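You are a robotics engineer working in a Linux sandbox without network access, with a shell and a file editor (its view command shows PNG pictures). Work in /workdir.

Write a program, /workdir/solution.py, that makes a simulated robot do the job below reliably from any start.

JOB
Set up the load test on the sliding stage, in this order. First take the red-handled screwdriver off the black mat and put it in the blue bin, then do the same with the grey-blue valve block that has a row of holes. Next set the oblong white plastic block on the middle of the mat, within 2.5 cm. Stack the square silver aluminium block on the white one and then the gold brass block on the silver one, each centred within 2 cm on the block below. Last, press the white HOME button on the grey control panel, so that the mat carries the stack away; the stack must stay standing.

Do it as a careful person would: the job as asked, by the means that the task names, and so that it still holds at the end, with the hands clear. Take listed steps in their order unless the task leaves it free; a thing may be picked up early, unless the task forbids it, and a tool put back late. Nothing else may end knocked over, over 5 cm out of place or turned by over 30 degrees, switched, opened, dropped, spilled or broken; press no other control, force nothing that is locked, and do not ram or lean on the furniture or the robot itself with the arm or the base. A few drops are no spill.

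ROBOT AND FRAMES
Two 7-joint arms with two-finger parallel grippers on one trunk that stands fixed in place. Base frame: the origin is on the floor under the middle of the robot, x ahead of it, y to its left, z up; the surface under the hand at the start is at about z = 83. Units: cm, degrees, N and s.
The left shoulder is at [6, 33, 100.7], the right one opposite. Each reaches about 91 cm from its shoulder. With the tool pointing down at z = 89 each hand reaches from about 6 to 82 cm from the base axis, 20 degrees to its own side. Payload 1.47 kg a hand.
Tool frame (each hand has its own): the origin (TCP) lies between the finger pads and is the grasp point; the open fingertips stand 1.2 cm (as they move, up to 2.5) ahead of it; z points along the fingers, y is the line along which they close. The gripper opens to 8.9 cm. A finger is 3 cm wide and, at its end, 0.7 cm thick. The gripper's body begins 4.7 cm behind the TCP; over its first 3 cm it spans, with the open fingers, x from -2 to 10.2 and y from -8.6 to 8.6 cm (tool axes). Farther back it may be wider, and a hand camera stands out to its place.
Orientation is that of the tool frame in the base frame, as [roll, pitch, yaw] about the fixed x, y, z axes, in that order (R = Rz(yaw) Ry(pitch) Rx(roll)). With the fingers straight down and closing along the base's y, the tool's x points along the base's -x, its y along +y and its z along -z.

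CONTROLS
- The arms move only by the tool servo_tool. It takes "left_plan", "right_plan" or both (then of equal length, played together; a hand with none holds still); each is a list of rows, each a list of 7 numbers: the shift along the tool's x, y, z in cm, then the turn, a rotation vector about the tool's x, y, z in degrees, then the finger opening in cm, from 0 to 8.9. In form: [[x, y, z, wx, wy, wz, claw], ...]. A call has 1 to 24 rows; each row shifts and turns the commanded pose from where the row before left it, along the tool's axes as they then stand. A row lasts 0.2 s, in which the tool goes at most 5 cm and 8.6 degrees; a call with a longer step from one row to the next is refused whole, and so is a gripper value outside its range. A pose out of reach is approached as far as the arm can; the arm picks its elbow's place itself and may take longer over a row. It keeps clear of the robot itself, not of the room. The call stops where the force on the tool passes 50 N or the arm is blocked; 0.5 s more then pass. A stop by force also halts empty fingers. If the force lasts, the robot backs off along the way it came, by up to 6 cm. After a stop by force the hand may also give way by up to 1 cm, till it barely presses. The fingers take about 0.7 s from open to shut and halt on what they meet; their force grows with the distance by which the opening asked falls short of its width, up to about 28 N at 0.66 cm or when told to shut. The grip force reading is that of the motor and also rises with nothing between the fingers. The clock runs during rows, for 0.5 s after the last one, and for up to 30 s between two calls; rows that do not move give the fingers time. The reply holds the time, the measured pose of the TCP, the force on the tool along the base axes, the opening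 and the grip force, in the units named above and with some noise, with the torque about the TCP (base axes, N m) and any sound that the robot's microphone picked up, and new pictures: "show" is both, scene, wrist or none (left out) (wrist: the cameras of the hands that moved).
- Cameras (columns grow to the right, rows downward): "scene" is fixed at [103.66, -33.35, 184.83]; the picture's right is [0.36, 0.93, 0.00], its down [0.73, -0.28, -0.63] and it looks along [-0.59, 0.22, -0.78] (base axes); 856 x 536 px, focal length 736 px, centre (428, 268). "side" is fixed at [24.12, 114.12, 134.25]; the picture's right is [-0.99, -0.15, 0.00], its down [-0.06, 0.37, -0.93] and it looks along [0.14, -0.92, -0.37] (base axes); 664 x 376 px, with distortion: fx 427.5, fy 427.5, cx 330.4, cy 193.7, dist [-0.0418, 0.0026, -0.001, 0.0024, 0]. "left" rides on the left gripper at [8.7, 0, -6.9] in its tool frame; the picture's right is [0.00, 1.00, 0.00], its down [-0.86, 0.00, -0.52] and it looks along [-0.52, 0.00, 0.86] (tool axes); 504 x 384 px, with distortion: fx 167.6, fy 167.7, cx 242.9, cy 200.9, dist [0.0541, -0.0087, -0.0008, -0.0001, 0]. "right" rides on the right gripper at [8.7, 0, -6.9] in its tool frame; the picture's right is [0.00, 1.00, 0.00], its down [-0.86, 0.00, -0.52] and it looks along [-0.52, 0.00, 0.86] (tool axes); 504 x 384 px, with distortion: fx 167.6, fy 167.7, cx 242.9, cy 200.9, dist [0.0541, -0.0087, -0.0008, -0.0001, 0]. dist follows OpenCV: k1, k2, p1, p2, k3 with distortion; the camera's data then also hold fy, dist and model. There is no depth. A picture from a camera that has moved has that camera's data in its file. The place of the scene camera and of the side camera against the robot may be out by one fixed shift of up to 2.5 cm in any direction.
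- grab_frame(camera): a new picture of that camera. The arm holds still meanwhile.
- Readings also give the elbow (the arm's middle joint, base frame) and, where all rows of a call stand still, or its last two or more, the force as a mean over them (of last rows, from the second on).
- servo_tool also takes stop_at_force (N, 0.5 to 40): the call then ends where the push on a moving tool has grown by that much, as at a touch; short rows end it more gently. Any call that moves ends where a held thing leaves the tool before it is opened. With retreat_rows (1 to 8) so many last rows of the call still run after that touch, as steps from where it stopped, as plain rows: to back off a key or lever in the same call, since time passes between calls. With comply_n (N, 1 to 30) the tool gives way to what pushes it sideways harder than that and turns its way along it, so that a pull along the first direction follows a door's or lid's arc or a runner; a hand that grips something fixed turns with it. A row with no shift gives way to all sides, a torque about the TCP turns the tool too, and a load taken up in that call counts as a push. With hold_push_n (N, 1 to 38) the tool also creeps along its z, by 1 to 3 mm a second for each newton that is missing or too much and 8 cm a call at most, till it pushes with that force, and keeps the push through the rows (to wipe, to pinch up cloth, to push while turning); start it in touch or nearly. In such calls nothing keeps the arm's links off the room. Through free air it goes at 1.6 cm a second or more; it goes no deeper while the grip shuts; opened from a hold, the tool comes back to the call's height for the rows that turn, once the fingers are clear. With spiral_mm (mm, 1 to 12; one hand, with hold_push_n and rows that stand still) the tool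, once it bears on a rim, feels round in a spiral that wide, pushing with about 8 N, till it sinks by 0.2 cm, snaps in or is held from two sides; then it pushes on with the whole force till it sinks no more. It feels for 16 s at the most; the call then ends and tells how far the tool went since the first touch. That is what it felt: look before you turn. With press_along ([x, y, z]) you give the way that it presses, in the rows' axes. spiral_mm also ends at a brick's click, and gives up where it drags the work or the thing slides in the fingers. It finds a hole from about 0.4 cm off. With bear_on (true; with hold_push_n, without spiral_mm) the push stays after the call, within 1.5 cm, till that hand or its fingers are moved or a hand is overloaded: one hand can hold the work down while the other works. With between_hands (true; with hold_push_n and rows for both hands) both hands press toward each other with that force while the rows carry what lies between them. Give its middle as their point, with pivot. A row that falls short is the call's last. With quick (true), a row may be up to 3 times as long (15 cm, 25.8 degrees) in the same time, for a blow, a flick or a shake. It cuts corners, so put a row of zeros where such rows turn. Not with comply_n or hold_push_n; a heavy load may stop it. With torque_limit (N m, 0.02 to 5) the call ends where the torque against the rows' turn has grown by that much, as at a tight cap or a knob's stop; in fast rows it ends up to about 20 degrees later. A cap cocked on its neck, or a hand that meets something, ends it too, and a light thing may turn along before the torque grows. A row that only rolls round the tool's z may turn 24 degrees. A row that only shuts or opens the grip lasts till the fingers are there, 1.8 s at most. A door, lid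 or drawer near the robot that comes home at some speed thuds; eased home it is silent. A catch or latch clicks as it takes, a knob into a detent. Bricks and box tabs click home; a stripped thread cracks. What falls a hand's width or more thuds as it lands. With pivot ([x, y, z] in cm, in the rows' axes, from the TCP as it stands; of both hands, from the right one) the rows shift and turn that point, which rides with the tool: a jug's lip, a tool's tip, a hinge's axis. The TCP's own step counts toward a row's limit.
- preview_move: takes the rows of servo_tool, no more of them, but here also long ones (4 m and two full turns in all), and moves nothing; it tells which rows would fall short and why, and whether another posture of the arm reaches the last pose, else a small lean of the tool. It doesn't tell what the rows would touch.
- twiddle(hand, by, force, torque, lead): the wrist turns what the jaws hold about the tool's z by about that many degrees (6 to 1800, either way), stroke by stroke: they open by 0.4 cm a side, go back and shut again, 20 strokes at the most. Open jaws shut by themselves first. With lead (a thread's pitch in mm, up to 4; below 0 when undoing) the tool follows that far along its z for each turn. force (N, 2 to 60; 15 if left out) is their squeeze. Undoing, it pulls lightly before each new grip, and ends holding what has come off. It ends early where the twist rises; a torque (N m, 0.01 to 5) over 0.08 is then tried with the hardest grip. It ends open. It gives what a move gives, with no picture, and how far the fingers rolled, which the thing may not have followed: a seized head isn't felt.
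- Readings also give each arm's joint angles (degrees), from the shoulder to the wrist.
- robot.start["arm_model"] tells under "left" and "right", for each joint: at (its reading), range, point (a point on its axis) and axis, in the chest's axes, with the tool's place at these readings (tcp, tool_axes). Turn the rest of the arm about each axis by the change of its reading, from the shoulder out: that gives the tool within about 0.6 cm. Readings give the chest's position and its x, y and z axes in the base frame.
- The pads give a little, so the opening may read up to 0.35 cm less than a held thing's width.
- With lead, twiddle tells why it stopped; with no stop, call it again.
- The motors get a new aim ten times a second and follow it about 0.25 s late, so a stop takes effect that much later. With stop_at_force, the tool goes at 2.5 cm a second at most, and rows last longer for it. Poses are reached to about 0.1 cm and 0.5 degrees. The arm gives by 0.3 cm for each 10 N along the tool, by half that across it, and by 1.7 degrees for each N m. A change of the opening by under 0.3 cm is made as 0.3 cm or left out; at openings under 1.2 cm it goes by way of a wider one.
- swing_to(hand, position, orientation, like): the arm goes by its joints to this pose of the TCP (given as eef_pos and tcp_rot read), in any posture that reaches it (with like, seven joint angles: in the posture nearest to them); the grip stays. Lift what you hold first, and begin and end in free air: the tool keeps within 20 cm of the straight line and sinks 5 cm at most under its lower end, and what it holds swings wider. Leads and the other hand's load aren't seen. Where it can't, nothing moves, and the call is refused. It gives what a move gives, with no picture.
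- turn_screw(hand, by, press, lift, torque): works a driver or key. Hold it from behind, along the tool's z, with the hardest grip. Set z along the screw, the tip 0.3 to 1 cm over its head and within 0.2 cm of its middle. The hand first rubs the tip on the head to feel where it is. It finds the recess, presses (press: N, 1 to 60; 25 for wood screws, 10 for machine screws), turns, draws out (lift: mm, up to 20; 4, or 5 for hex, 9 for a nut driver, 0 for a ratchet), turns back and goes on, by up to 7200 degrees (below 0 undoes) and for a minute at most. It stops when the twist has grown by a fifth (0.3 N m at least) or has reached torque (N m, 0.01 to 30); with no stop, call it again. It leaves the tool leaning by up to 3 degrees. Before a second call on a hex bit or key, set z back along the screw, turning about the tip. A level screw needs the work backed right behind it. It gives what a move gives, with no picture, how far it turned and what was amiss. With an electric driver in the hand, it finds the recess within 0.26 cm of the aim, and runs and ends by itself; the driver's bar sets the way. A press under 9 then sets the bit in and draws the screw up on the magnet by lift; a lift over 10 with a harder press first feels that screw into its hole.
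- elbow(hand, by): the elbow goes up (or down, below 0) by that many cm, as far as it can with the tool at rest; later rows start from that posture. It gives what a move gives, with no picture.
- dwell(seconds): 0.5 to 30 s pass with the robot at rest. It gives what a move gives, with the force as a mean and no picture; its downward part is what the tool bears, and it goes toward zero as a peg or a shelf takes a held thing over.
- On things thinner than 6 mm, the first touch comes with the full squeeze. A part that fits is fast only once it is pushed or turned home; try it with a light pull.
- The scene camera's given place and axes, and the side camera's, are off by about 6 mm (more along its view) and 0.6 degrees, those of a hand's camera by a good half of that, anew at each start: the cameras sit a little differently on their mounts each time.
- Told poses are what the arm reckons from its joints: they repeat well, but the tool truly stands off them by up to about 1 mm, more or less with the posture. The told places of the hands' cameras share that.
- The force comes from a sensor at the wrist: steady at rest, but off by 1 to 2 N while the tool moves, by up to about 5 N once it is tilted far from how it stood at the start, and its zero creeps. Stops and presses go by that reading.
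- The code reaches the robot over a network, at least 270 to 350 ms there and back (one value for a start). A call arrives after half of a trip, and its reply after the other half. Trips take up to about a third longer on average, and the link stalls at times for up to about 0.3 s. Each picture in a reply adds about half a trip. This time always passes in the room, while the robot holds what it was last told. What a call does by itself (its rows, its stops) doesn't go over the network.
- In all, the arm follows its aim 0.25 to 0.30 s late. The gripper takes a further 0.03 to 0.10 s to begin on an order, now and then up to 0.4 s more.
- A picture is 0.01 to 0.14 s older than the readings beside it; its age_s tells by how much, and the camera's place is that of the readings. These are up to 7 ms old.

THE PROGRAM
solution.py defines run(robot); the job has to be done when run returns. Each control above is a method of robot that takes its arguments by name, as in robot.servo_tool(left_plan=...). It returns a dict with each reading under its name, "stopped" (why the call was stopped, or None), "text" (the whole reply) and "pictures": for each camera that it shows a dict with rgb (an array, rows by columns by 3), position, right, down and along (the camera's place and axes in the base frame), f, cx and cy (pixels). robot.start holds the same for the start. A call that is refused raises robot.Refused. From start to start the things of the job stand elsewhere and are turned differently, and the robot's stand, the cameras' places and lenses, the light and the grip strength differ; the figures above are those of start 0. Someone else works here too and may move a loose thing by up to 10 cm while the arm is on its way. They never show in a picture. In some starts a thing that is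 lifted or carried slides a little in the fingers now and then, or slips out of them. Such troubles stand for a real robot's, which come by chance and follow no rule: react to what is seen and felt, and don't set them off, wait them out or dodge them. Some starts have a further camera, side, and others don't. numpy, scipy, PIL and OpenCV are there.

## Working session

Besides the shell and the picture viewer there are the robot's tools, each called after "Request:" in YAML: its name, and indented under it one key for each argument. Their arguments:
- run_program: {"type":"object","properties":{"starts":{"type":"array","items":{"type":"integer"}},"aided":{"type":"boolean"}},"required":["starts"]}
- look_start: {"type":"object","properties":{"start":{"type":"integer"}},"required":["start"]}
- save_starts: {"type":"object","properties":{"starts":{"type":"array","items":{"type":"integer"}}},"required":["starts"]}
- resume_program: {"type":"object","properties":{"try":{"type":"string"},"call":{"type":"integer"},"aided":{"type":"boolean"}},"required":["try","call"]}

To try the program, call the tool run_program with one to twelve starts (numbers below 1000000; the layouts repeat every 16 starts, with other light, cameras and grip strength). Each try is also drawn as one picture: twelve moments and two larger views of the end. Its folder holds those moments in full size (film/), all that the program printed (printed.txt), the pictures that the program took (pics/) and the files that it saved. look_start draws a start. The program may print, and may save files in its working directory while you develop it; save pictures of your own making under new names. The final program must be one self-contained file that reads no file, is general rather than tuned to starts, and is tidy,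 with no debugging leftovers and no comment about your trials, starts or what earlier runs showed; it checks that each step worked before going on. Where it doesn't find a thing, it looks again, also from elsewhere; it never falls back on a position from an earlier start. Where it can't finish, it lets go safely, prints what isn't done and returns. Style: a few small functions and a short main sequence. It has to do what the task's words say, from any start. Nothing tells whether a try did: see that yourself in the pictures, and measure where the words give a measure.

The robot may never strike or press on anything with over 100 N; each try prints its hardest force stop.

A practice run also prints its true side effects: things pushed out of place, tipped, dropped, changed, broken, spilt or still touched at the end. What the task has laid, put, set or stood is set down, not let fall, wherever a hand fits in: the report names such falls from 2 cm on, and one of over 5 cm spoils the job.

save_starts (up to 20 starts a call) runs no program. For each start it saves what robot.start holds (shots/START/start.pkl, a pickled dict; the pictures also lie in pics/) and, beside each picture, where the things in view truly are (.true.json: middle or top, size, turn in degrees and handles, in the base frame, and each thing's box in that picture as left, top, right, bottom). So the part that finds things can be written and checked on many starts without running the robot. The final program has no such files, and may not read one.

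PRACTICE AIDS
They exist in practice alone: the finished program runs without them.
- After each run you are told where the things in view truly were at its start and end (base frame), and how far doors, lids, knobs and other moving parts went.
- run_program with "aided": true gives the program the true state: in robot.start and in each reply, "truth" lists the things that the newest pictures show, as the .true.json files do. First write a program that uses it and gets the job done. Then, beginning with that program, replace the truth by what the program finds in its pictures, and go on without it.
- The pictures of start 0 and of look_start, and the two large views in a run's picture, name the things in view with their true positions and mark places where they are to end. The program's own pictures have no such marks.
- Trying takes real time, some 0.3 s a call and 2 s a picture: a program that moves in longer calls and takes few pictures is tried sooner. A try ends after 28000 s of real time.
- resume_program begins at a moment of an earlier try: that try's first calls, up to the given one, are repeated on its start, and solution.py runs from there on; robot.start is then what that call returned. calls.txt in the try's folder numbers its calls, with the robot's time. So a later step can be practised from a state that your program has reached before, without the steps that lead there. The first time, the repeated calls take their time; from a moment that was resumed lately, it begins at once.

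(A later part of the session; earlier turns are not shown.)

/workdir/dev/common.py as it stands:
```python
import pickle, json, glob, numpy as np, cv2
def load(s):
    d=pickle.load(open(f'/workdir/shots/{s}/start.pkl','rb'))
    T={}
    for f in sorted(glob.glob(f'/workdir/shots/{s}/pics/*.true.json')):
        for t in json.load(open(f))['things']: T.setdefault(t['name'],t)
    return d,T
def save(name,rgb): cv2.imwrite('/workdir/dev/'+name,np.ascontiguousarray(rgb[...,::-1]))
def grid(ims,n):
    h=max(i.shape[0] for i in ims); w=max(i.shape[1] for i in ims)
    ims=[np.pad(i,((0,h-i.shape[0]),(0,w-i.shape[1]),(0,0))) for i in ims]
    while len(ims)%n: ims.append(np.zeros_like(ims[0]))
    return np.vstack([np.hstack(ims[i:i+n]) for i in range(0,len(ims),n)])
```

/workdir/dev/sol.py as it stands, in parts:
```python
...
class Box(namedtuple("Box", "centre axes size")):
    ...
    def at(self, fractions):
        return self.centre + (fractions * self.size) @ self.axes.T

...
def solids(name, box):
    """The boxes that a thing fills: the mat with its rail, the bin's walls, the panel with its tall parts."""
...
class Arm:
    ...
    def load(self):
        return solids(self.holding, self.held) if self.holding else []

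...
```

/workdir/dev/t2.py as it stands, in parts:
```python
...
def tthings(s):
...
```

```bash
cd /workdir/dev && cat p6_job.py && cat dbg.py
```

```text
# ---------------------------------------------------------------- the job

def in_place(things, name):
    box, below = things.get(name), things.get(GOALS[name])
    if box is None or below is None:
        return False
    if GOALS[name] == "bin":
        return all(below.distance(part.centre) < 0 for part in solids(name, box))
    return abs(box.foot - below.top) < 0.5 and apart(box, below) < 1.2


def park(cell, arm):
    cell.go(arm, LOOKOUTS[arm.side][-1])


def take(cell, arm, name, goal):
    """Grip a thing that is to go to the point goal, and lift it."""
    for _ in range(3):
        _, (hover, grip), arm.opening = plan_grip(arm, cell.things, name, goal)
        cell.go(arm, hover)
        shift = track(cell, arm.look(), name)
        if np.linalg.norm(shift) < 0.8:
            break
    box, opening = cell.things[name], arm.opening
    try:
        arm.move([grip + [*shift, 0, 0]], stride=0.5, stop_at_force=8)
        held = box.turned(wrapped(grip[3] - box.yaw, 90)).seen_from(*arm.frame())
        arm.set_fingers(0)
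        if abs(arm.reading("finger_gap") - abs(held.axes[1]) @ held.size) > 0.6:
            arm.set_fingers(opening)
            raise Setback(f"the fingers did not close on the {name}")
        arm.holding, arm.held = name, held._replace(centre=held.centre * (1, 0, 1))
        cell.lost[name] = cell.things.pop(name)
    finally:
        arm.move([hover], stride=1.5)


def check_grip(arm, view):
    """Find how the held thing sits between the fingers; gives how it has slid."""
    before, view.load = arm.held.carried(view.tcp, view.tool), []
    score, box = max((fit([view], before._replace(centre=before.centre - (0, 0, sag)), [], abs(arm.held.axes[1]).argmax(),
                          (0.6, 0.6, 8), 9) for sag in (0, 1, 2)), key=lambda trial: trial[0])
    if score < 0.5 or arm.holding == "screwdriver":
        box = before
    arm.held, view.load = box.seen_from(view.tcp, view.tool), solids(arm.holding, box)
    return box.centre - before.centre


def set_down(arm, things, level, way):
    """Lower the held thing along the way till it touches, let go and draw back."""
    try:
        if not arm.steer(way[1:4], stride=0.5, stop_at_force=6):
            arm.steer([*way[4:], way[-1] - 2.2 * UP], stride=0.25, stop_at_force=4)
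        box = arm.held.carried(*arm.frame())
        if not -1.2 < box.foot - level < 1.7:
            arm.missed.append(way[-1])
            raise Setback(f"the {arm.holding} did not come to rest where it should")
        things[arm.holding] = Box.upright([*box.centre[:2], level + box.size[2] / 2], box.size, box.yaw)
        arm.holding = None
        arm.set_fingers(min(OPEN, arm.reading("finger_gap") + 1.4))
    finally:
        arm.move([pose for pose in way[::-1] if pose[2] > arm.pose()[2]] or way[:1], stride=1.5)


def deliver(cell, arm):
    """Put the held thing where it belongs, and look at it there."""
    things, name, target = cell.things, arm.holding, GOALS[arm.holding]
    for _ in range(3):
        below = things[target]
        if target == "bin":
            level = BIN_FLOOR
            _, way = plan_set_down(arm, things, level, around(below, 9),
                                   lambda points: 5 * below.distance(points).max(1).clip(0), roomy=False)
        else:
            level = below.top
            _, way = plan_set_down(arm, things, level, around(below, 0),
                                   lambda points: np.ptp(points @ things["mat"].axes, axis=1) @ (0.15, 0.07, 0))
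        cell.go(arm, way[0])
        view = arm.look()
        shift = -check_grip(arm, view) + track(cell, view, target)
        if target in GOALS and not in_place(things, target):
            return
        if np.linalg.norm(shift[:2]) < 0.8:
            break
    set_down(arm, things, level, way + [*shift, 0, 0])
    inspect(cell, arm, name)


def set_aside(cell, arm):
    """Stand the held thing on a clear spot of the bench that the left hand reaches with ease."""
    def wish(points):
        bare = colour_share(cell.overview, points * (1, 1, 0) + (0, 0, BENCH), COLOURS["wood"], [])
        return 3 * (1 - bare.mean(1)) + risk(points, obstacles(cell.things), 3)

    _, way = plan_set_down(arm, cell.things, BENCH, ((32, 50), (-15, 18)), wish)
    cell.go(arm, way[0])
    set_down(arm, cell.things, BENCH, way + [*-check_grip(arm, arm.look()), 0, 0])


def retire(cell, arm):
    if arm.holding:
        set_aside(cell, arm)
    park(cell, arm)


def fetch(cell, name):
    """Take a thing into the left hand, or first clear what lies on it or bring it within that hand's reach."""
    things, left, right = cell.things, cell.left, cell.right
    inspect(cell, left, name)
    goal, relay = np.r_[things[GOALS[name]].centre[:2], things[GOALS[name]].top + 6], np.array([40, 0, 92])
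    if on_top(things, name):
        while on_top(things, name):
            name, *_ = on_top(things, name)
        take(cell, left, name, relay)
        set_aside(cell, left)
    elif (cost := plan_grip(left, things, name, goal)[0]) > 1.5 and plan_grip(right, things, name, relay)[0] < cost - 1:
        park(cell, left)
        take(cell, right, name, relay)
        retire(cell, right)
    else:
        take(cell, left, name, goal)


def press_home(cell):
    """Press HOME with the right hand's shut fingers."""
    things, arm = cell.things, cell.right
    park(cell, cell.left)
    arm.opening = OPEN
    cell.go(arm, np.r_[things["panel"].centre + (0, 0, 9), things["panel"].yaw - 90, 0])
    home = things["panel"] = find_panel([arm.look()], around(things["panel"], 12))
    arm.set_fingers(0)
    over = np.r_[home.centre + (0, 0, fingertip(0.0)[2] + 1), home.yaw - 90, 0]
    arm.move([over], stride=1.5)
    arm.steer([over - 2.3 * UP], stride=0.2, stop_at_force=12)
    arm.move([over + 6 * UP], stride=1.5)
    park(cell, arm)


def watch_stage(cell):
    """Wait for the mat to come to rest, and see that it has carried the stack away standing."""
    things, arm, start = cell.things, cell.left, cell.things["mat"]
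    for _ in range(10):
        arm.robot.dwell(seconds=3)
        before = things["mat"]
        area = (around(start, 20)[0], (start.centre[1] - 22, start.centre[1] + 85))
        things["mat"] = max(sightings([arm.look()], "mat", start.size, start.foot, area, []), key=lambda s: s[0])[1]
        if apart(things["mat"], before) < 1:
            break
    if apart(things["mat"], start) < 10:
        things["mat"] = start
        raise Setback("the mat did not move")
    for name in STACK:
        things[name] = things[name]._replace(centre=things[name].centre + things["mat"].centre - start.centre)
    top, views = things["brass"], []
    for _ in range(3):
        views.append(look_over(cell, arm, top.outline(), RANDOM.random(len(top.outline())) ** 4, *STACK))
        score, _ = max(sightings(views, "brass", top.size, top.foot, around(top, 8), []), key=lambda s: s[0])
        if score >= SURE:
            return park(cell, arm)
    del things["brass"]
    raise Unfinished("the stack was not seen standing")


def work(cell):
    """Do the steps that are due, one after the other."""
    for _ in range(25):
        due = next((name for name in GOALS if not in_place(cell.things, name)), None)
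        if cell.left.holding:
            (deliver if cell.left.holding == due else set_aside)(cell, cell.left)
        elif due:
            fetch(cell, due)
        else:
            press_home(cell)
            return watch_stage(cell)
    raise Unfinished("the things would not stay in place")


def give_up(cell, reason):
    """Put down what the hands hold, draw them back and say what is left to do."""
    for arm, _ in product(cell.arms, range(3)):
        with suppress(Setback, arm.robot.Refused):
            retire(cell, arm)
    due = [f"the {name} is not in its place" for name in GOALS if not in_place(cell.things, name)]
    print(f"Not done ({reason}): {', '.join(due + ['the stack has not been sent away standing'])}")


def run(robot):
    cell = Cell(robot)
    for arm in cell.arms:
        arm.unfold()
    try:
        for _ in range(30):
            try:
                retire(cell, cell.right)
                survey(cell)
                return work(cell)
            except (Setback, robot.Refused) as setback:
                print(f"Looking again: {setback}")
        raise Unfinished("too many setbacks")
    except Unfinished as reason:
        give_up(cell, reason)


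# ================================================================ dev logging
import pickle as _pk, time as _tm, traceback as _tb
np.set_printoptions(precision=2, suppress=True, linewidth=170)
_N = {'mat': 'black mat', 'bin': 'parts bin', 'screwdriver': 'screwdriver', 'valve': 'valve block', 'white': 'nylon test block', 'silver': 'aluminium test block', 'brass': 'brass test block'}
_T, _LOG, _VIEWS, _NOW = {}, open('log.txt', 'w'), [], [0]
def _log(*a): print(f'[{_NOW[0]:.0f}]', *a, file=_LOG, flush=True)
def _tc(n):
    t = _T.get(_N[n])
    if t is None: return None
    if n == 'mat': return np.array(t['top']) - [0, 0, .5], 0
    c, y = np.array(t['centre'], float), t['yaw'] + (90 if n == 'bin' else 0)
    if n == 'screwdriver': c = c - 4.8 * turn(2, y)[:, 0]
    return c, y
def _err(n, b):
    t = _tc(n)
    if t is None: return b.centre
    return f"{b.centre - t[0]} {wrapped(b.yaw - t[1], 360 if n == 'screwdriver' else 90 if n in ('silver', 'brass') else 180):.0f}"
_play = Arm.play
def _p(self, rows, **o):
    try: return _play(self, rows, **o)
    finally:
        r = self.reply; _NOW[0] = r['time_s']
        for t in (r.get('truth') or []): _T[t['name']] = t
        if 0:
            t = _T[_N[self.holding]]; tcp, tool = self.frame(); _log('    held', len(rows), (t['centre'] - tcp) @ tool, 'tilt', t.get('tilt'), 'z', tcp[2], any(x['name'] == t['name'] for x in r['truth']))
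        if r['stopped']: _log('  stop:', r['stopped'][15:75], self.pose(), 'F', self.reading('wrist_force'), 'gap', self.reading('finger_gap'))
Arm.play = _p
_look = Arm.look
def _l(self):
    v = _look(self); _VIEWS.append(dict(pic=v.picture, tcp=v.tcp, tool=v.tool, gap=v.gap, side=self.side, load=[tuple(b) for b in self.load()], shift=self.camera_shift, truth=dict(_T), t=_NOW[0]))
    _log(f'  view {len(_VIEWS) - 1}', self.side, self.pose().round(), self.reading('joint angles').round()); return v
Arm.look = _l
_cands = candidates
def candidates(cell, views, name):
    out = list(_cands(cell, views, name)); s = sorted(out, key=lambda x: -x[0])
    if not s or s[0][0] == 2: return out
    far = [x for x in s if apart(x[1], s[0][1]) > 2.5][:1]
    _log(f'  see {name} n={len(views)}', ' | '.join(f'{q:.2f} {_err(name, b)}' + ('' if tuple(b.size) == SIZES[name] else f' {b.size}') for q, b in s[:1] + far)); return out
def _wrap(name, show):
    f = globals()[name]
    def g(*a, **k):
        t0 = _tm.process_time(); r = f(*a, **k); _log(name, show(r, *a), f'({_tm.process_time() - t0:.0f}s)'); return r
    globals()[name] = g
_wrap('plan_grip', lambda r, arm, th, n, goal: f'{arm.side} {n} {r[0]:.2f} {r[1][1][:3] - th[n].centre} {r[1][1][3:]} back {(r[1][0] - r[1][1])[:3]} open {r[2]:.1f}')
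_wrap('plan_set_down', lambda r, arm, *a: f'{arm.holding} {r[0]:.2f} rest {r[1][-1]} low {r[1][3] - r[1][-1]}')
_wrap('check_grip', lambda r, arm, v: f'{r} held {arm.held.centre} err {_err(arm.holding, arm.held.carried(v.tcp, v.tool))}')
_wrap('take', lambda r, cell, arm, n, g: f"{n} gap {arm.reading('finger_gap')} F {arm.reading('finger_force')}")
_wrap('find_panel', lambda r, *a: f'{r.centre} {r.yaw:.0f}')
_wrap('camera_shift', lambda r, *a: r)
_wrap('survey', lambda r, *a: '')
_run = run
def run(robot):
    try: _run(robot)
    except Exception: _tb.print_exc(file=_LOG); print(_tb.format_exc()[-600:])
    finally: _pk.dump(_VIEWS, open('views.pkl', 'wb')); _log('end', _tm.process_time())
```

```bash
cd /workdir/dev && cat p2_vision.py
```

```text
# ---------------------------------------------------------------- vision

FACE_PAIRS = np.array([[np.roll([0, a, 0], k), np.roll([0, 0, b], k)] for k in range(3) for a in (-1, 1) for b in (-1, 1)])
EDGES = FACE_PAIRS.sum(1)[:, None] / 2 + np.cross(*FACE_PAIRS.swapaxes(0, 1))[:, None] * np.linspace(-0.42, 0.42, 10)[:, None]
SIDES = np.array([(FACE_PAIRS.sum(1) * (1, 1, 0) == side).all(1) for side in ((0, 1, 0), (0, -1, 0), (1, 0, 0), (-1, 0, 0))])
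TOP_FACE = np.array(list(product(*[np.linspace(-0.3, 0.3, 11)] * 2, [0.5])))


def read(image, pixels):
    rows = pixels.reshape(-1, pixels.shape[-2], 2).astype(np.float32)
    return cv2.remap(image, rows, None, cv2.INTER_LINEAR).reshape(pixels.shape[:-1] + image.shape[2:])


def slopes(image):
    """The structure tensor of a colour picture: xx, xy and yy for each pixel."""
    dy, dx = np.gradient(image, axis=(0, 1))
    return np.dstack([(dx * dx).sum(2), (dx * dy).sum(2), (dy * dy).sum(2)])


def edge_strength(tensor, direction):
    """Log ratio of the colour change across a direction in the picture to the change along it."""
    x, y = np.moveaxis(direction / (np.linalg.norm(direction, axis=-1, keepdims=True) + 1e-9), -1, 0)
    xx, xy, yy = np.moveaxis(tensor, -1, 0)
    along = x * x * xx + 2 * x * y * xy + y * y * yy
    return 0.5 * np.log((xx + yy - along + 1) / (along + 1))


class View:
    """A hand camera's picture, with where it was taken from."""

    def __init__(self, picture, tcp, tool, gap, camera_shift, load=()):
        self.picture, self.tcp, self.tool, self.gap = picture, tcp, tool, gap
        self.eye = picture["position"] + tool @ camera_shift
        self.hand = [part.carried(tcp, tool) for part in hand_parts(gap)]
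        self.load = [part.carried(tcp, tool) for part in load]
        self.lab = cv2.GaussianBlur(cv2.cvtColor(picture["rgb"].astype(np.float32) / 255, cv2.COLOR_RGB2Lab), (0, 0), 0.9)
        fine, broad = slopes(self.lab), slopes(cv2.GaussianBlur(self.lab, (0, 0), 3))
        sharpness = (1 - broad[..., ::2].sum(2) / (fine[..., ::2].sum(2) + 1e-6)).clip(0)
        self.tensor = cv2.GaussianBlur(fine * sharpness[..., None], (0, 0), 0.9)

    def pixels(self, points):
        p = self.picture
        x, y, depth = ((points - self.eye) @ p[axis] for axis in ("right", "down", "along"))
        x, y = (np.clip(v / np.maximum(depth, 1e-3), -1.9, 1.9) for v in (x, y))
        k1, k2, p1, p2, k3 = p["dist"]
        r = x * x + y * y
        gain = 1 + r * (k1 + r * (k2 + r * k3))
        return np.stack([p["cx"] + p["f"] * (x * gain + 2 * p1 * x * y + p2 * (r + 2 * x * x)),
                         p["cy"] + p["fy"] * (y * gain + 2 * p2 * x * y + p1 * (r + 2 * y * y))], -1)

    def weight(self, points, occluders):
        """How well each point shows: 0 if it is hidden or out of the picture, less when it is far."""
        pixels = self.pixels(points)
        seen = ((pixels > 3) & (pixels < np.array(self.lab.shape[1::-1]) - 4)).all(-1)
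        for box in [*self.hand, *self.load, *occluders]:
            seen[seen] = ~box.hides(self.eye, points[seen])
        return seen * np.minimum(1, 30 / np.linalg.norm(points - self.eye, axis=-1)) ** 2

    def edges(self, lines):
        pixels = self.pixels(lines)
        return edge_strength(read(self.tensor, pixels), np.gradient(pixels, axis=-2))

    def coloured(self, points, colour):
        return colour(*np.moveaxis(read(self.lab, self.pixels(points)), -1, 0))

    def lettered(self, face):
        """Where a square grid of points shows fine detail."""
        light = read(self.lab[..., 0], self.pixels(face)).reshape(11, 11)
        return np.pad(abs(np.diff(light, 2, 0))[:, 1:-1] + abs(np.diff(light, 2, 1))[1:-1], 1, "edge").ravel() > 3


def climb(score, span, steps=7, rounds=4):
    """The three offsets within about +-span that score best, by ever finer grids."""
    grid = np.array(list(product(np.linspace(-1, 1, steps), repeat=3))) * span
    best = np.zeros(3)
    for level in range(rounds):
        trials = best + grid * 0.35 ** level
        best = trials[np.argmax(score(trials))]
    return best


def camera_shift(views):
    """How far a hand camera sits off the place assumed for it, from where the open fingers show."""
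    y = views[0].gap / 2 + 0.15
    outline = np.array([(-1.5, y, -2), (-1.5, y, 1.2), (1.5, y, 1.2), (1.5, y + 0.6, 1.2), (1.5, y + 0.6, -0.2)])
    lines = np.linspace(outline[:-1], outline[1:], 8, axis=1)[:, 1:-1]
    lines = np.concatenate([lines, lines * (1, -1, 1)])
    return climb(lambda shifts: sum(view.edges(view.tcp + (lines - shifts[:, None, None]) @ view.tool.T).mean((1, 2))
                                    for view in views), 1.2, steps=13)


def edge_weights(view, box, occluders):
    """The share of the box's outline that each of its edge points stands for, as far as it shows."""
    facing = (FACE_PAIRS @ ((view.eye - box.centre) @ box.axes) > abs(FACE_PAIRS) @ box.size / 2).any(1)
    lengths = np.linalg.norm((EDGES[:, 0] - EDGES[:, -1]) * box.size, axis=1)
    return view.weight(box.at(EDGES), occluders) * (facing * lengths / lengths.sum())[:, None] / EDGES.shape[1]


def sight(views, box, occluders):
    return np.sum([edge_weights(view, box, occluders) for view in views])


def fit(views, box, occluders, axis=2, span=(0.7, 0.7, 5), steps=7):
    """Slide the box and turn it about one of its axes to match the views; gives its edges' strength and the box."""
    def moved(offsets):
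        return box.centre + offsets[:, :2] @ np.delete(box.axes, axis, 1).T, box.axes @ turn(axis, offsets[:, 2])

    def strength(offsets):
        centres, axes = moved(offsets)
        lines = centres[:, None, None] + (EDGES * box.size) @ axes.swapaxes(1, 2)[:, None]
        return sum(((view.edges(lines[:, weight.any(1)]) * weight[weight.any(1)]).sum((1, 2))
                    for view, weight in zip(views, weights) if weight.any()), np.zeros(len(offsets)))

    weights = [edge_weights(view, box, occluders) for view in views]
    best = climb(strength, span, steps)[None]
    (centre,), (axes,) = moved(best)
    return strength(best)[0] / (np.sum(weights) + 0.2), Box(centre, axes, box.size)


def colour_share(views, points, colour, occluders):
    weights = [view.weight(points, occluders) for view in views]
    hits = [weight * view.coloured(points, colour) for view, weight in zip(views, weights)]
    return np.sum(hits, axis=0) / (np.sum(weights, axis=0) + 0.01)


def likeness(views, name, box, occluders, doubt=0.2):
    """How well the views show the thing in this box: by its edges, most of all the weakest side's, and by its top.

    The greater the doubt, the more of the box has to be in sight.
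    """
    weights = np.array([edge_weights(view, box, occluders) for view in views])
    shown = (weights * np.clip([view.edges(box.at(EDGES)) for view in views], -1, 1)).sum((0, 2))
    sides = (SIDES @ shown + 0.008) / (SIDES @ weights.sum((0, 2)) + 0.02)
    score = shown.sum() / (weights.sum() + doubt) + 0.5 * sides[:2 if name == "screwdriver" else 4].min()
    face = box.at(TOP_FACE)
    rays = [view.eye - face.mean(0) for view in views]
    weights = np.array([view.weight(face, occluders) * np.clip(5 * ray[2] / np.linalg.norm(ray) - 0.75, 0, 1)
                        for view, ray in zip(views, rays)])
    coloured, lettered = (((weights * marks).sum() + unseen) / (weights.sum() + 25 * doubt) for marks, unseen in (
        ([view.coloured(face, COLOURS[name]) for view in views], 1), ([view.lettered(face) for view in views], 0)))
    return score * min(1, coloured / 0.6) * (1 - 0.7 * lettered * (name in ("white", "silver")))


def match(views, name, box, occluders, doubt=0.2):
    """The likeness and the box of a thing that is about where this box is."""
    _, box = fit(views, box, occluders)
    if name == "screwdriver":
        box = align_handle(views, box, occluders)
    return likeness(views, name, box, occluders, doubt), box


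def around(box, reach):
    return [(middle - reach, middle + reach) for middle in box.centre[:2]]


def ground(area, height, cell=CELL):
    (x0, x1), (y0, y1) = area
    return np.stack(np.meshgrid(np.arange(x0, x1, cell), np.arange(y0, y1, cell), [height]), -1)[:, :, 0]


def correlate(layer, figure, yaw):
    """The mean of a ground map over a figure of points turned by yaw, for every place of the figure."""
    cells = np.round(figure @ turn(2, yaw)[:2, :2].T / CELL).astype(int)
    radius = abs(cells).max()
    kernel = np.zeros((2 * radius + 1, 2 * radius + 1), np.float32)
    np.add.at(kernel, tuple((cells + radius).T[::-1]), 1 / len(cells))
    return cv2.filter2D(layer.astype(np.float32), -1, kernel, borderType=cv2.BORDER_CONSTANT)


def peaks(scores, grid, yaws, count):
    best = scores.max(0)
    for _ in range(count):
        cell = np.unravel_index(best.argmax(), best.shape)
        yield best[cell], grid[cell], yaws[scores[:, cell[0], cell[1]].argmax()]
        best[np.linalg.norm(grid - grid[cell], axis=-1) < 3] = -np.inf


def sightings(views, name, size, level, area, occluders, count=4):
    """Scored boxes of this size, standing at this level, where the views show one of the thing's colour."""
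    grid = ground(area, level + size[2])
    yaws = np.arange(0, 180, 3 if size[0] > 15 else 7.5)
    runs = np.zeros((len(yaws), *grid.shape[:2]), np.float32)
    weights = np.full(grid.shape[:2], 0.4)
    for view in views:
        pixels, weight = view.pixels(grid), view.weight(grid, occluders)
        seen = weight > 0
        tensor, (dy, dx) = read(view.tensor, pixels)[seen], (d[seen] for d in np.gradient(pixels, axis=(0, 1)))
        for run, angle in zip(runs, np.radians(yaws)):
            run[seen] += weight[seen] * edge_strength(tensor, dx * np.cos(angle) + dy * np.sin(angle))
        weights += weight
    colour = colour_share(views, grid, COLOURS[name], occluders)
    sides = np.array(list(product(np.linspace(-0.45, 0.45, 30), (-0.5, 0.5))))
    scores = np.array([(correlate(along / weights, sides * size[:2], yaw) +
                        correlate(across / weights, sides[:, ::-1] * size[:2], yaw)) *
                       correlate(colour, (TOP_FACE * size)[:, :2], yaw)
                       for yaw, along, across in zip(yaws, runs, np.roll(runs, len(yaws) // 2, 0))])
    if name == "mat":
        scores[abs(wrapped(yaws, 180)) > 30] = 0
    for _, place, yaw in peaks(scores, grid, wrapped(yaws, 180), count):
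        yield match(views, name, Box.upright(place - (0, 0, size[2] / 2), size, yaw), occluders)


def align_handle(views, box, occluders):
    """The screwdriver's box, slid to the middle of the red handle and turned toward the shaft."""
    def shaft_shows(end):
        shaft = solids("screwdriver", end)[1]
        return (fit(views, shaft, occluders)[0] - 0.6) * sight(views, shaft, occluders)

    line = box.centre + np.outer(np.arange(-9, 9, 0.1), box.axes[:, 0])
    red = sum(view.weight(line, occluders) * (view.coloured(line, COLOURS["screwdriver"]) - 0.5) for view in views)
    match = np.convolve(red, np.ones(int(box.size[0] / 0.1)), "same")
    box = box._replace(centre=line[match >= match.max() - 2 * abs(red).max()].mean(0))
    return max(box, box.turned(180), key=shaft_shows)


def find_panel(views, area):
    """A box on the HOME button's top that is turned as the panel is."""
    grid, yaws = ground(area, BUTTON_TOP), np.arange(-40, 41, 2)
    cap = np.array([p for p in product(np.arange(-1, 1.1, CELL), repeat=2) if np.hypot(*p) < 1.05])
    layers = {place: colour_share(views, grid, colour, []) for place, colour in BUTTONS.items()}
    scores = np.array([sum(correlate(layer, cap + place, yaw) for place, layer in layers.items()) for yaw in yaws])
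    score, place, yaw = next(peaks(scores, grid, yaws, 1))
    if score < 3:
        raise Setback("the control panel was not found")
    return Box.upright(place, (2, 2, 0), yaw)
```

```bash
cd /workdir/dev && cat t2.py && cat t5.py && cat tr.py && cat sub.py && ls /workdir /workdir/shots | head -80
```

```text
from t1 import *
import types
def tthings(s):
    T=dict(load(s)[1])
    for k in (16,32,48,64,80):
        try:
            for n,v in load(s+k)[1].items(): T.setdefault(n,v)
        except FileNotFoundError: pass
    th={}
    for n in NAMES:
        if NAMES[n] in T: th[n]=tbox(n,T)
    th['mat']=Box.upright(th['mat'].centre,SIZES['mat'],0)
    th['panel']=Box.upright(th['mat'].centre*[1,1,0]+[-37.5,-63.2,BUTTON_TOP],(2,2,0),0)
    return th
def fakearm(s,side='left'):
    return Arm(types.SimpleNamespace(start=load(s)[0]),side)
if __name__=='__main__':
  print(len(hand_points(np.array(5.))))
  for s in map(int,sys.argv[1:]):
    th=tthings(s); arm=fakearm(s)
    for n in list(GOALS)[:int(os.environ.get('N',5))]:
        t0=time.time()
        goal={'screwdriver':np.r_[th['bin'].centre[:2],95],'valve':np.r_[th['bin'].centre[:2],95]}.get(n,np.r_[th['mat'].centre[:2],{'white':98.5,'silver':102.5,'brass':106}.get(n,0)])
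        c,way,op=plan_grip(arm,th,n,goal)
        g=way[1]; print(s,n,f'{c:.2f}','grip',g[:3]-th[n].centre,g[3:],'skew',wrapped(g[3]-th[n].yaw,90).round(),'back',(way[0]-g)[:3],f'open {op:.1f}',round(time.time()-t0,1))
        box=th.pop(n)
        if GOALS[n]=='bin':
            arm.holding=n; arm.held=box.turned(wrapped(g[3]-box.yaw,90)).seen_from(g[:3],tool_axes(g)); arm.reply=dict(arm.reply,left_finger_gap=box.size[1])
            b=th['bin']; t0=time.time()
            c,way=plan_set_down(arm,th,BIN_FLOOR,[(v-10,v+10) for v in b.centre[:2]],lambda p:5*b.distance(p).max(1).clip(0),False)
            th[n]=arm.held.carried(way[-1,:3],tool_axes(way[-1])); arm.holding=None
            print('     put',f'{c:.2f}',(th[n].centre-b.centre)@b.axes,wrapped(th[n].yaw-b.yaw).round(),'low',way[3]-way[-1],'drop',round(th[n].foot-BIN_FLOOR,2),round(time.time()-t0,1))
from vw import *
import re
run='011_start8'; R=raws(run)
i=[k for k,r in enumerate(R) if r['load']][0]; T=R[i]['truth']; b=tbox('bin',T); print(T['parts bin'],T['screwdriver'])
ld=[Box(*x) for x in R[i]['load']]
for l in open(f'../runs/{run}/log.txt'):
    if 'stop:' in l and 'gap 2.4' in l:
        p=np.array(re.findall(r'\[([^\]]*)\]',l)[1].split(),float)
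        f=lambda pts:(swept(p,pts)-b.centre)@b.axes+[0,0,3.75]
        tip=f(ld[1].at(np.array([[.5,0,0]])))[0]; rear=f(ld[0].at(np.array([[-.5,0,0]])))[0]; h=f(hand_points(np.array(2.47))); h=h[h[:,2]<7.8]
        print(p,'tip',tip,'rear',rear,'hand',abs(h).max(0)[:2] if len(h) else '')
# overlay
ims=[]
for run,idx in (('010_start7',None),('011_start35',None)):
    R=raws(run); c=[(sight([mkview(r)],tbox('bin',r['truth']),[]),k) for k,r in enumerate(R) if k>3 and 'parts bin' in r['truth'] and np.linalg.norm(mkview(r).eye[:2]-tbox('bin',r['truth']).centre[:2])<9 and not r['load']]
    k=max(c)[1]; v=mkview(R[k]); b=tbox('bin',R[k]['truth'])
    im=draw(v,[(b.part((-11,11),(-7.5,7.5),(3.75,3.75)),(0,255,0)),(b.part((-9.5,9.5),(-6,6),(-3.4,-3.4)),(255,255,0))],k=3)
    o=(v.pixels(b.outline())*3).astype(int); lo=(o.min(0)-20).clip(0); hi=o.max(0)+20; ims.append(cv2.resize(im[lo[1]:hi[1],lo[0]:hi[0]],(780,700)))
save('z.png',np.hstack(ims))
from vw import *
for run in sys.argv[1:]:
    R=raws(run); last={}
    print(run)
    for i,r in enumerate(R):
        if r['load']: continue
        for n in list(GOALS)+['bin']:
            t=r['truth'].get(NAMES[n])
            if t and (n not in last or np.linalg.norm(np.subtract(t['centre'],last[n]['centre']))>0.5):
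                if n in last: print('  ',i,r['t'],n,t['centre'],'yaw',t['yaw'],'tilt',t.get('tilt'),t['size'],t.get('foot_top_z'))
                last[n]=t
def sub(f,a,b):
    p=open(f).read(); assert p.count(a)==1,(f,a,p.count(a)); open(f,'w').write(p.replace(a,b))
/workdir:
dev
pics
runs
shots
solution.py
start0

/workdir/shots:
0
1
10
11
12
13
14
15
16
17
18
19
2
20
21
22
23
24
25
26
27
28
29
3
30
31
35
4
5
51
6
67
7
8
83
9
```

```bash
cd /workdir/dev && cat t1.py vw.py zz.py && cat > lay.py <<'E'
from t2 import *
im=np.full((4*330,4*400,3),255,np.uint8)
for s in range(16):
    th=tthings(s); o=np.array([(s%4)*400,(s//4)*330])
    f=lambda p:(o+np.c_[(70-p[:,1])*3.6,(95-p[:,0])*3.9]).astype(np.int32)
    for n,b in th.items():
        for part in solids(n,b):
            q=part.at(np.array([(-.5,-.5,0),(.5,-.5,0),(.5,.5,0),(-.5,.5,0)]))
            cv2.polylines(im,[f(q)],True,dict(mat=(0,0,0),bin=(255,0,0),screwdriver=(0,0,255),valve=(160,120,0),white=(0,180,0),silver=(130,130,130),brass=(0,170,220),panel=(200,0,200))[n],1 if n in('mat','bin','panel') else 2)
    cv2.putText(im,str(s),tuple(int(x) for x in o+(10,25)),0,.8,(0,0,0),2)
cv2.imwrite('z.png',im)
E
python lay.py
```

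```text
import pickle,os,time,sys
from common import *
from sol import *
np.set_printoptions(precision=2,suppress=True,linewidth=170)
NAMES={'mat':'black mat','bin':'parts bin','screwdriver':'screwdriver','valve':'valve block','white':'nylon test block','silver':'aluminium test block','brass':'brass test block'}
def toolR(rot): return Rotation.from_euler('xyz',rot,degrees=True).as_matrix()
def tbox(n,T):
    t=T[NAMES[n]]
    if n=='mat': return Box.upright(np.array(t['top'])-[0,0,.5],SIZES[n],t['yaw'])
    b=Box.upright(t['centre'],SIZES[n],t['yaw']+(90 if n=='bin' else 0))
    if n=='screwdriver': b=b._replace(centre=b.centre-4.8*b.axes[:,0])
    return b
def mkviews(raw):
    out=[]
    for h in('left','right'):
        R=[r for r in raw if r['hand']==h]
        if not R: continue
        mk=lambda sh:[View(r['pic'],np.array(r['pos']),toolR(r['rot']),r['gap'],sh) for r in R]
        out+=mk(camera_shift(mk(np.zeros(3))))
    return out
def err(n,b,t):
    p=90 if n in('silver','brass') else 180
    return np.r_[(b.centre-t.centre)[:2],(b.yaw-t.yaw+p/2)%p-p/2]
if __name__=='__main__':
  for s in [2,3,5,7]:
    T=load(s)[1]; raw=pickle.load(open(f'/workdir/runs/005_start{s}/views.pkl','rb'))[:9]
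    V=mkviews(raw); mat=tbox('mat',T)
    t0=time.time(); q,b=find_panel(V,((15,55),(-60,-15))); print(s,'panel',q,b.centre-T['home button']['centre'],b.yaw,time.time()-t0)
    for n in NAMES:
        t0=time.time()
        lvl={'mat':90.5,'screwdriver':91.5,'valve':91.5}.get(n,83)
        S=sorted(sightings(V,n,SIZES[n],lvl,((15,90),(-45,70)),[] if n=='mat' else [mat]),key=lambda x:-x[0])
        print('  ',n,' | '.join(f'{q:.2f} {err(n,b,tbox(n,T))}' for q,_,b in S),round(time.time()-t0,1))
import pickle,sys
from common import *
from sol import *
np.set_printoptions(precision=2,suppress=True,linewidth=170)
NAMES={'mat':'black mat','bin':'parts bin','screwdriver':'screwdriver','valve':'valve block','white':'nylon test block','silver':'aluminium test block','brass':'brass test block'}
def tbox(n,T):
    t=T[NAMES[n]]
    if n=='mat': return Box.upright(np.array(t['top'])-[0,0,.5],SIZES[n],0)
    b=Box.upright(t['centre'],SIZES[n],t['yaw']+(90 if n=='bin' else 0))
    if n=='screwdriver': b=b._replace(centre=b.centre-4.8*b.axes[:,0])
    return b
def raws(run): return pickle.load(open(glob.glob(f'/workdir/runs/{run}*/views.pkl')[0],'rb'))
def mkview(r,load=True): return View(r['pic'],r['tcp'],r['tool'],r['gap'],r['shift'],[Box(*b) for b in r['load']] if load else [])
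def draw(v,boxes,k=2,crop=None):
    im=cv2.resize((255*(v.picture['rgb']/255.)**0.8).astype(np.uint8),None,fx=k,fy=k,interpolation=cv2.INTER_CUBIC)
    for b,c in boxes:
        for p in v.pixels(b.outline(0.4)): cv2.circle(im,tuple(int(x) for x in (p+0.5)*k),1,c,-1)
    return im
if __name__=='__main__':
    R=raws(sys.argv[1]); ims=[]
    for i in map(int,sys.argv[2:]):
        r=R[i]; v=mkview(r)
        im=draw(v,[(tbox(n,r['truth']),(0,255,0)) for n in NAMES if NAMES[n] in r['truth'] and n!='mat' and not r['load']]+[(b,(255,0,255)) for b in v.load],k=1.25)
        cv2.putText(im,str(i),(5,20),0,.7,(255,255,0),2); ims.append(im)
    save('z.png',grid(ims,3))
from vw import *
ims=[]
for a in sys.argv[1:]:
    run,n,*idx=a.split(','); R=raws(run)
    for i in map(int,idx):
        r=R[i]; v=mkview(r); b=tbox(n,r['truth']); c=v.pixels(b.centre[None])[0]
        w=max(50,np.ptp(v.pixels(b.outline()),axis=0).max()*1.3); k=160/w
        M=np.array([[-k,0,160+k*c[0]],[0,-k,160+k*c[1]]])
        im=cv2.warpAffine((255*(v.picture['rgb']/255.)**0.6).astype(np.uint8),M,(320,320),flags=cv2.INTER_CUBIC)
        for p in v.pixels(b.outline(20)): cv2.circle(im,tuple(int(x) for x in M@np.r_[p,1]),2,(0,255,0),-1)
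        occ=obstacles({k:tbox(k,r['truth']) for k in NAMES if NAMES[k] in r['truth']},n); f=fit([v],b,occ)
        cv2.putText(im,f'{run[-3:]} {i} w{edge_weights(v,b,occ).sum():.2f} f{f[0]:.2f} l{likeness([v],n,f[1],occ,.03):.2f}',(5,20),0,.55,(255,255,0),2); ims.append(im)
save('z.png',grid(ims,5))
```

View /workdir/dev/z.png

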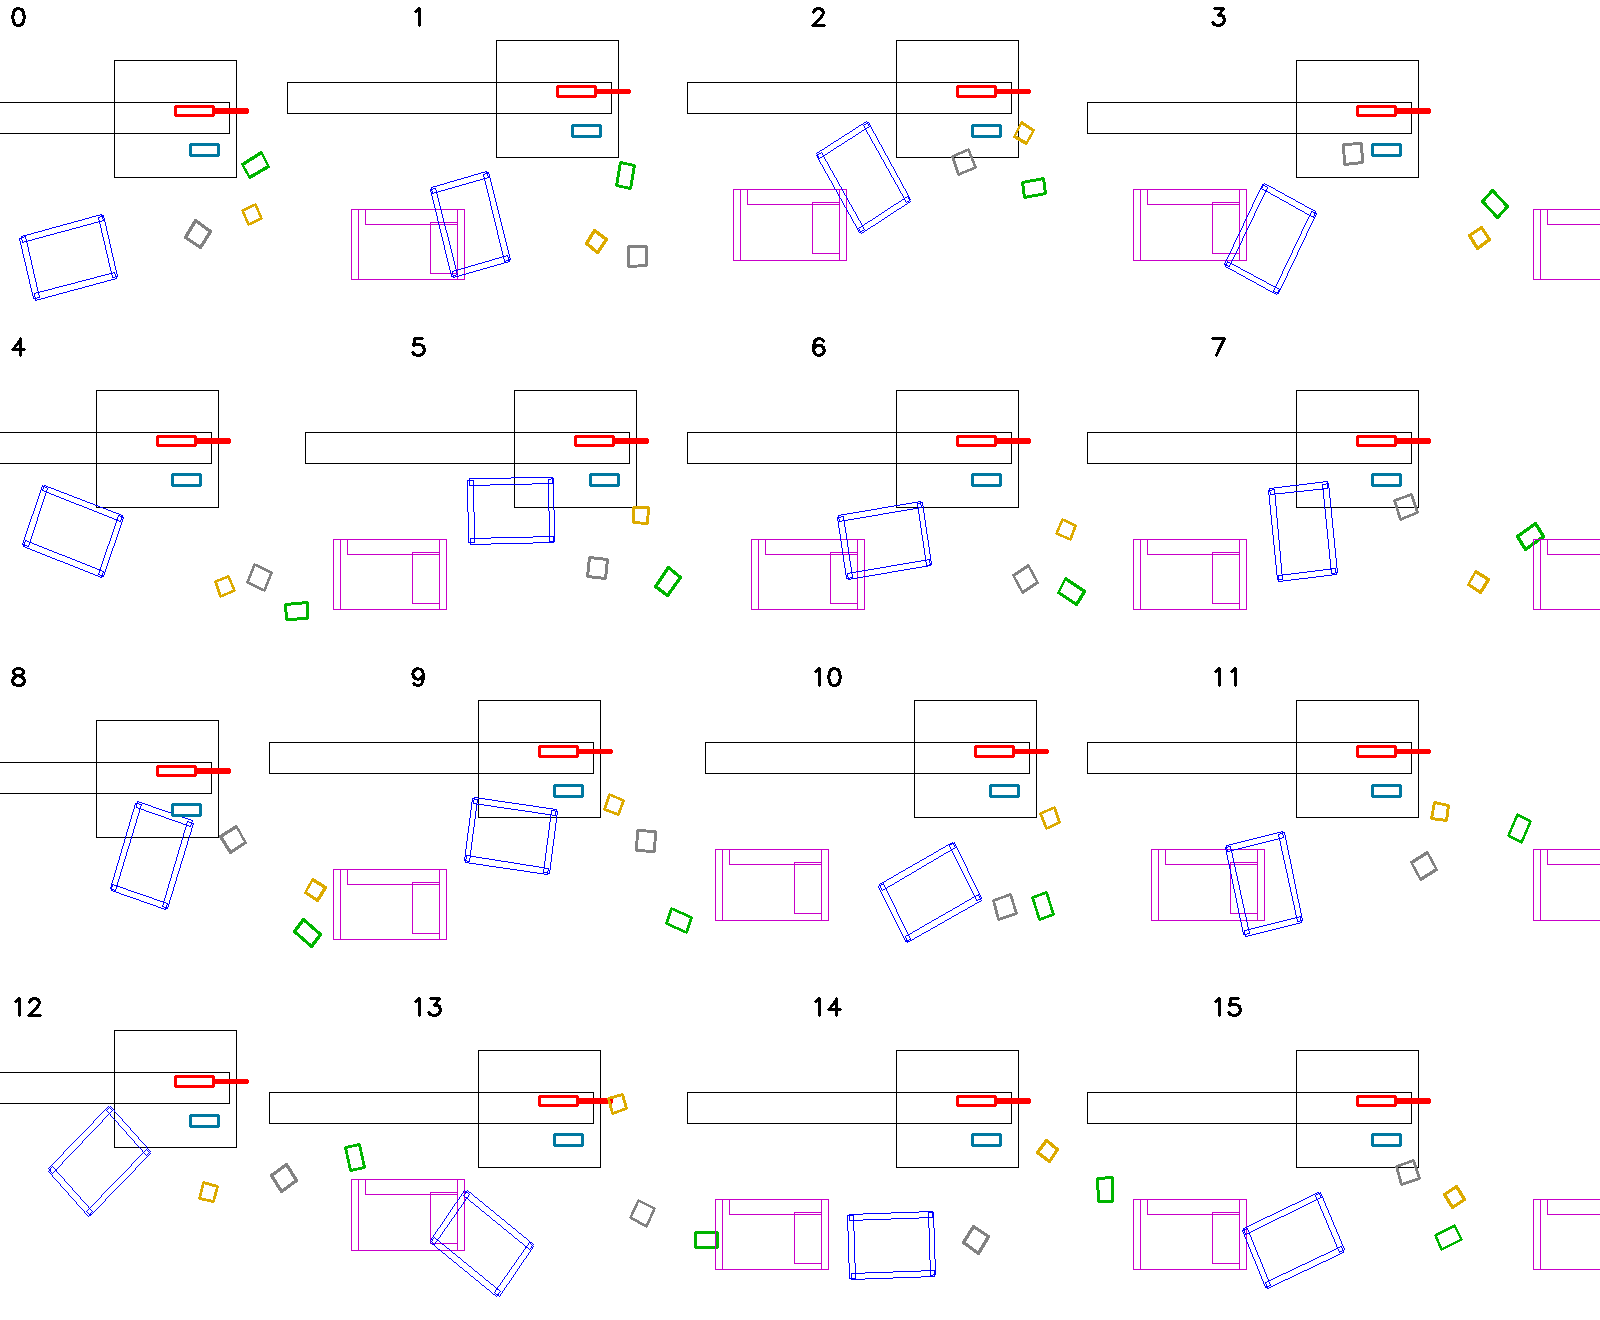

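```bash
cd /workdir/runs/011_start35 && ls; grep -n "plan_grip left silver" log.txt | head -3; awk '/plan_grip left silver/{c++} c>=1' log.txt | head -40 | cut -c1-220; grep -n swing calls.txt | head -8; wc -l calls.txt; head -c 600 printed.txt; cat /workdir/dev/x1.py
```

```text
calls.txt
film
film.png
log.txt
pics
printed.txt
solution.py
views.pkl
67:[278] plan_grip left silver 1.36 [-1.97  0.    0.73] [179.97 -65.  ] back [-9.6   0.01  0.  ] open 7.8 (20s)
68:[278] plan_grip left silver 1.36 [-1.99  0.    0.71] [179.89 -65.  ] back [-9.7   0.02  0.  ] open 7.7 (19s)
[278] plan_grip left silver 1.36 [-1.97  0.    0.73] [179.97 -65.  ] back [-9.6   0.01  0.  ] open 7.8 (20s)
[278] plan_grip left silver 1.36 [-1.99  0.    0.71] [179.89 -65.  ] back [-9.7   0.02  0.  ] open 7.7 (19s)
[316]   view 24 left [ 44.  28.  86. 180. -65.] [-49. -65.  98. 167. 176.  31. -99.]
[316]   see silver n=1 0.87 [0.46 0.06 0.  ] -1 | 0.23 [-0.91  5.16  0.  ] 4
[327] take silver gap 4.99 F 28.3 (20s)
[327] plan_set_down silver 1.31 rest [ 64.74  28.19  98.09  90.   -65.2 ] low [0.   0.   1.21 0.   0.  ] (0s)
[500] plan_set_down silver 0.65 rest [ 38.68   8.83  85.59  79.48 -65.2 ] low [0.   0.   1.21 0.   0.  ] (1s)
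[505]   stop: 13 (left hand): the arm was blocked (forearm on something ou [ 41.29  14.44  98.11 109.45 -64.82] F [ 1.  -1.1 -2.2] gap 4.99
[505] plan_set_down silver 0.73 rest [ 41.37   5.47  85.59 218.1  -65.2 ] low [0.   0.   1.21 0.   0.  ] (1s)
[510] plan_set_down silver 0.71 rest [ 34.03   5.72  85.59 344.62 -65.2 ] low [0.   0.   1.21 0.   0.  ] (1s)
[520]   view 25 left [ 34.   6.  90. -15. -65.] [ 166.  -79.  -98.   82.  -22.  121. -115.]
[520] check_grip [-0.44  0.12 -0.71] held [-0.13 -0.    2.81] err [-0.76  0.2  -0.69] 0 (0s)
[526]   stop: 13 (left hand): the force on the tool changed by as much as  [ 34.57   5.48  85.67 -15.54 -65.2 ] F [-0.1 -0.6 -2.5] gap 4.99
[538] end 222.429466956
1:1 1.6 s swing_to
2:2 4.2 s swing_to
154 calls.txt
Looking again: a pose was out of reach
Looking again: it found no way there; nothing moved
Looking again: it found no way there; nothing moved
Looking again: it found no way there; nothing moved
Looking again: it found no way there; nothing moved
Looking again: it found no way there; nothing moved
Looking again: it found no way there; nothing moved
Looking again: it found no way there; nothing moved
Looking again: it found no way there; nothing moved
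Looking again: it found no way there; nothing moved
Looking again: it found no way there; nothing moved
Looking again: it found no way there; not
def run(robot):
    cell = Cell(robot); L, R = cell.arms
    cell.things['mat'] = Box.upright((64.5, 26.2, 91), SIZES['mat']); cell.things['bin'] = Box.upright((33.7, 50.4, 86.75), SIZES['bin'], 153)
    def say(t, a): _log(t, a.side, a.pose().round(), a.reading('joint angles').round())
    def go(a, *p):
        p = np.array(p, float); s = a.steer(route(a, cell.things, p)); say(f'go {p} {(s or "")[20:70]}', a)
    def unfold(a, t):
        try: a.unfold(); say(t + ' unfold ok', a); return True
        except robot.Refused as e: _log(t, 'refused', e)
    for a in cell.arms: a.unfold()
    for a in cell.arms: park(cell, a)
    for a in (L, R):
        for variant in range(4):
            go(a, *[(40, 16, 97, 70, 5), (38, 24, 96, 59, 33), (64, 26, 105, 180, 0), (50, 20, 105, 270, 0)][variant] if a is L else (38, -20 + variant * 10, 110, -30 + 60 * variant, 0))
            go(a, 44, 27.7, 86.5, 180, -65)
            go(a, 44, 27.7, 106, 180, -65)
            if variant % 2 == 0 and unfold(a, 'steep'): continue
            go(a, 52, 27.7 if a is L else 10, 112, 180, -65)
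            if unfold(a, 'steep far'): continue
            go(a, 44, 27.7 if a is L else 0, 112, 180, 0)
            if unfold(a, 'mild'): continue
        park(cell, a)
```

```bash
cd /workdir/runs/ && ls; cut -c1-200 012*/log.txt; cd /workdir/dev; python - <<'E'
from t2 import *
for s in (3,19,35,51,67,83):
    st=load(s)[0]; th=tthings(s); print(s, st['chest position'], th['silver'].centre, th['silver'].yaw, th['mat'].centre, th['bin'].centre, [k for k in st['pictures']])
E
```

```text
003_start3
004_start0
005_start12
005_start2
005_start3
005_start5
005_start7
005_start8
006_start1
007_start1
007_start6
008_start0
008_start3
009_start12
009_start2
009_start3
009_start5
010_start19
010_start21
010_start28
010_start7
011_start23
011_start35
011_start8
011_start9
012_start3
[11] go [40. 16. 97. 70.  5.]  left [40. 16. 97. 70.  5.] [ 22. -16.   6. 133.  -4.  64. -80.]
[16] go [ 44.   27.7  86.5 180.  -65. ]  left [ 44.  28.  86. 180. -65.] [ 71.  39. -51. 176.   9. -78.  36.]
[19] go [ 44.   27.7 106.  180.  -65. ]  left [ 44.  28. 106. 180. -65.] [ 80. -45. -32. 162.  79. -61. -70.]
[19] steep unfold ok left [ 38.  33. 118.  50.  -0.] [  17.  -27.  -11.  106.   -5.  100. -124.]
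[26] go [38. 24. 96. 59. 33.]  left [38. 24. 96. 59. 33.] [ 15. -28.  19. 148. -27.  62. -76.]
[32] go [ 44.   27.7  86.5 180.  -65. ]  left [ 44.  28.  86. 180. -65.] [ 60.  32. -39. 175.  14. -78.  26.]
[35] go [ 44.   27.7 106.  180.  -65. ]  left [ 44.  28. 106. 180. -65.] [ 79. -45. -31. 162.  79. -60. -69.]
[37] go [ 52.   27.7 112.  180.  -65. ]  left [ 52.  28. 112. 180. -65.] [ 81. -36. -40. 141.  83. -51. -84.]
[37] steep far unfold ok left [ 38.  33. 118.  50.  -0.] [  17.  -27.  -11.  106.   -5.  100. -124.]
[46] go [ 64.  26. 105. 180.   0.]  left [ 64.  26. 105. 180.   0.] [12. 23. -7. 74.  3. 84.  6.]
[51] go [ 44.   27.7  86.5 180.  -65. ]  left [ 44.  28.  86. 180. -65.] [  56.  -27.  -54.  171. -161.   44.  148.]
[53] go [ 44.   27.7 106.  180.  -65. ]  left [ 44.  28. 106. 180. -65.] [ 18. -52. -18. 165. -96.  12.  85.]
[53] steep unfold ok left [ 38.  33. 118.  50.  -0.] [  17.  -27.  -12.  106.   -5.  100. -124.]
[66] go [ 50.  20. 105. 270.   0.]  left [ 50.  20. 105. 270.  -0.] [ -4.  -4.  20. 108.   1.  76. 105.]
[72] go [ 44.   27.7  86.5 180.  -65. ]  left [ 44.  28.  86. 180. -65.] [  55.  -26.  -51.  171. -159.   44.  149.]
[75] go [ 44.   27.7 106.  180.  -65. ]  left [ 44.  28. 106. 180. -65.] [ 18. -52. -18. 165. -95.  12.  85.]
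[77] go [ 52.   27.7 112.  180.  -65. ]  left [ 52.  28. 112. 180. -65.] [ 23. -35. -21. 147. -87.  10.  78.]
[77] steep far unfold ok left [ 38.  33. 118.  50.  -0.] [  17.  -26.  -11.  106.   -5.  100. -124.]
[86] go [ 38. -20. 110. -30.   0.]  right [ 38. -20. 110. -30.   0.] [  27.  -26.   -4.  120.   -2.   86. -126.]
[94] go [ 44.   27.7  86.5 180.  -65. ]  right [  44.   28.   86. -180.  -65.] [117.  82. -74.  85.  14.  33.  79.]
[97] go [ 44.   27.7 106.  180.  -65. ]  right [  44.   28.  106. -180.  -65.] [117.  66. -83.  80.  10.  44.  65.]
[97] steep unfold ok right [ 38. -33. 118. -50.   0.] [  16.  -27.  -11.  106.   -5.  100. -124.]
[105] go [ 38. -10. 110.  30.   0.]  right [ 38. -10. 110.  30.  -0.] [  40.  -16.   -3.  112.   -1.   85. -174.]
[115] go [ 44.   27.7  86.5 180.  -65. ]  right [  44.   28.   87. -180.  -65.] [116.  82. -74.  85.  14.  33.  78.]
[118] go [ 44.   27.7 106.  180.  -65. ]  right [  44.   28.  106. -180.  -65.] [117.  67. -83.  79.  10.  44.  65.]
[120] go [ 52.  10. 112. 180. -65.]  right [  52.   10.  112. -180.  -65.] [127.  52. -95. 112.   7.  22.  50.]
[120] steep far unfold ok right [ 38. -33. 118. -50.  -0.] [  17.  -27.  -11.  106.   -5.  100. -124.]
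[133] go [ 38.   0. 110.  90.   0.]  right [  38.    0.  110. -270.   -0.] [  4.  -4.  40.  99.   3.  84. 134.]
[138] go [ 44.   27.7  86.5 180.  -65. ]  right [  44.   28.   86. -180.  -65.] [ 54.  52.  29.  81. -98.  75. 123.]
[140] go [ 44.   27.7 106.  180.  -65. ]  right [  44.   28.  106. -180.  -65.] [ 52.  38.  34.  74. -88.  80. 104.]
[140] steep unfold ok right [ 38. -33. 118. -50.  -0.] [  17.  -27.  -11.  106.   -5.  100. -124.]
[152] go [ 38.  10. 110. 150.   0.]  right [  38.   10.  110. -210.   -0.] [32. 14. 26. 79. -6. 88. 87.]
[155] go [ 44.   27.7  86.5 180.  -65. ]  right [  44.   28.   87. -180.  -65.] [ 67.  49.   8.  79. -84.  65. 122.]
[158] go [ 44.   27.7 106.  180.  -65. ]  right [  44.   28.  106. -180.  -65.] [ 64.  34.  13.  76. -77.  71. 103.]
[160] go [ 52.  10. 112. 180. -65.]  right [  52.   10.  112. -180.  -65.] [ 48.   6.   8. 106. -76.  52.  99.]
[160] steep far unfold ok right [ 38. -33. 118. -50.  -0.] [  16.  -27.  -11.  106.   -5.  100. -124.]
3 [-0.01, 0.01, 100.7] [55.6 27.5 85. ] -86.0 [64.5 26.2 91. ] [33.7 50.4 86.7] ['scene', 'right', 'left', 'side']
19 [-0.0, 0.0, 100.71] [55.6 27.5 85. ] -86.0 [64.5 26.2 91. ] [33.7 50.4 86.7] ['scene', 'right', 'left', 'side']
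35 [0.01, -0.02, 100.71] [55.6 27.5 85. ] -86.0 [64.5 26.2 91. ] [33.7 50.4 86.7] ['scene', 'right', 'left', 'side']
51 [0.01, -0.01, 100.7] [55.6 27.5 85. ] -86.0 [64.5 26.2 91. ] [33.7 50.4 86.7] ['scene', 'right', 'left', 'side']
67 [0.01, 0.0, 100.71] [55.6 27.5 85. ] -86.0 [64.5 26.2 91. ] [33.7 50.4 86.7] ['scene', 'right', 'left', 'side']
83 [-0.01, -0.01, 100.69] [55.6 27.5 85. ] -86.0 [64.5 26.2 91. ] [33.7 50.4 86.7] ['scene', 'right', 'left', 'side']
```

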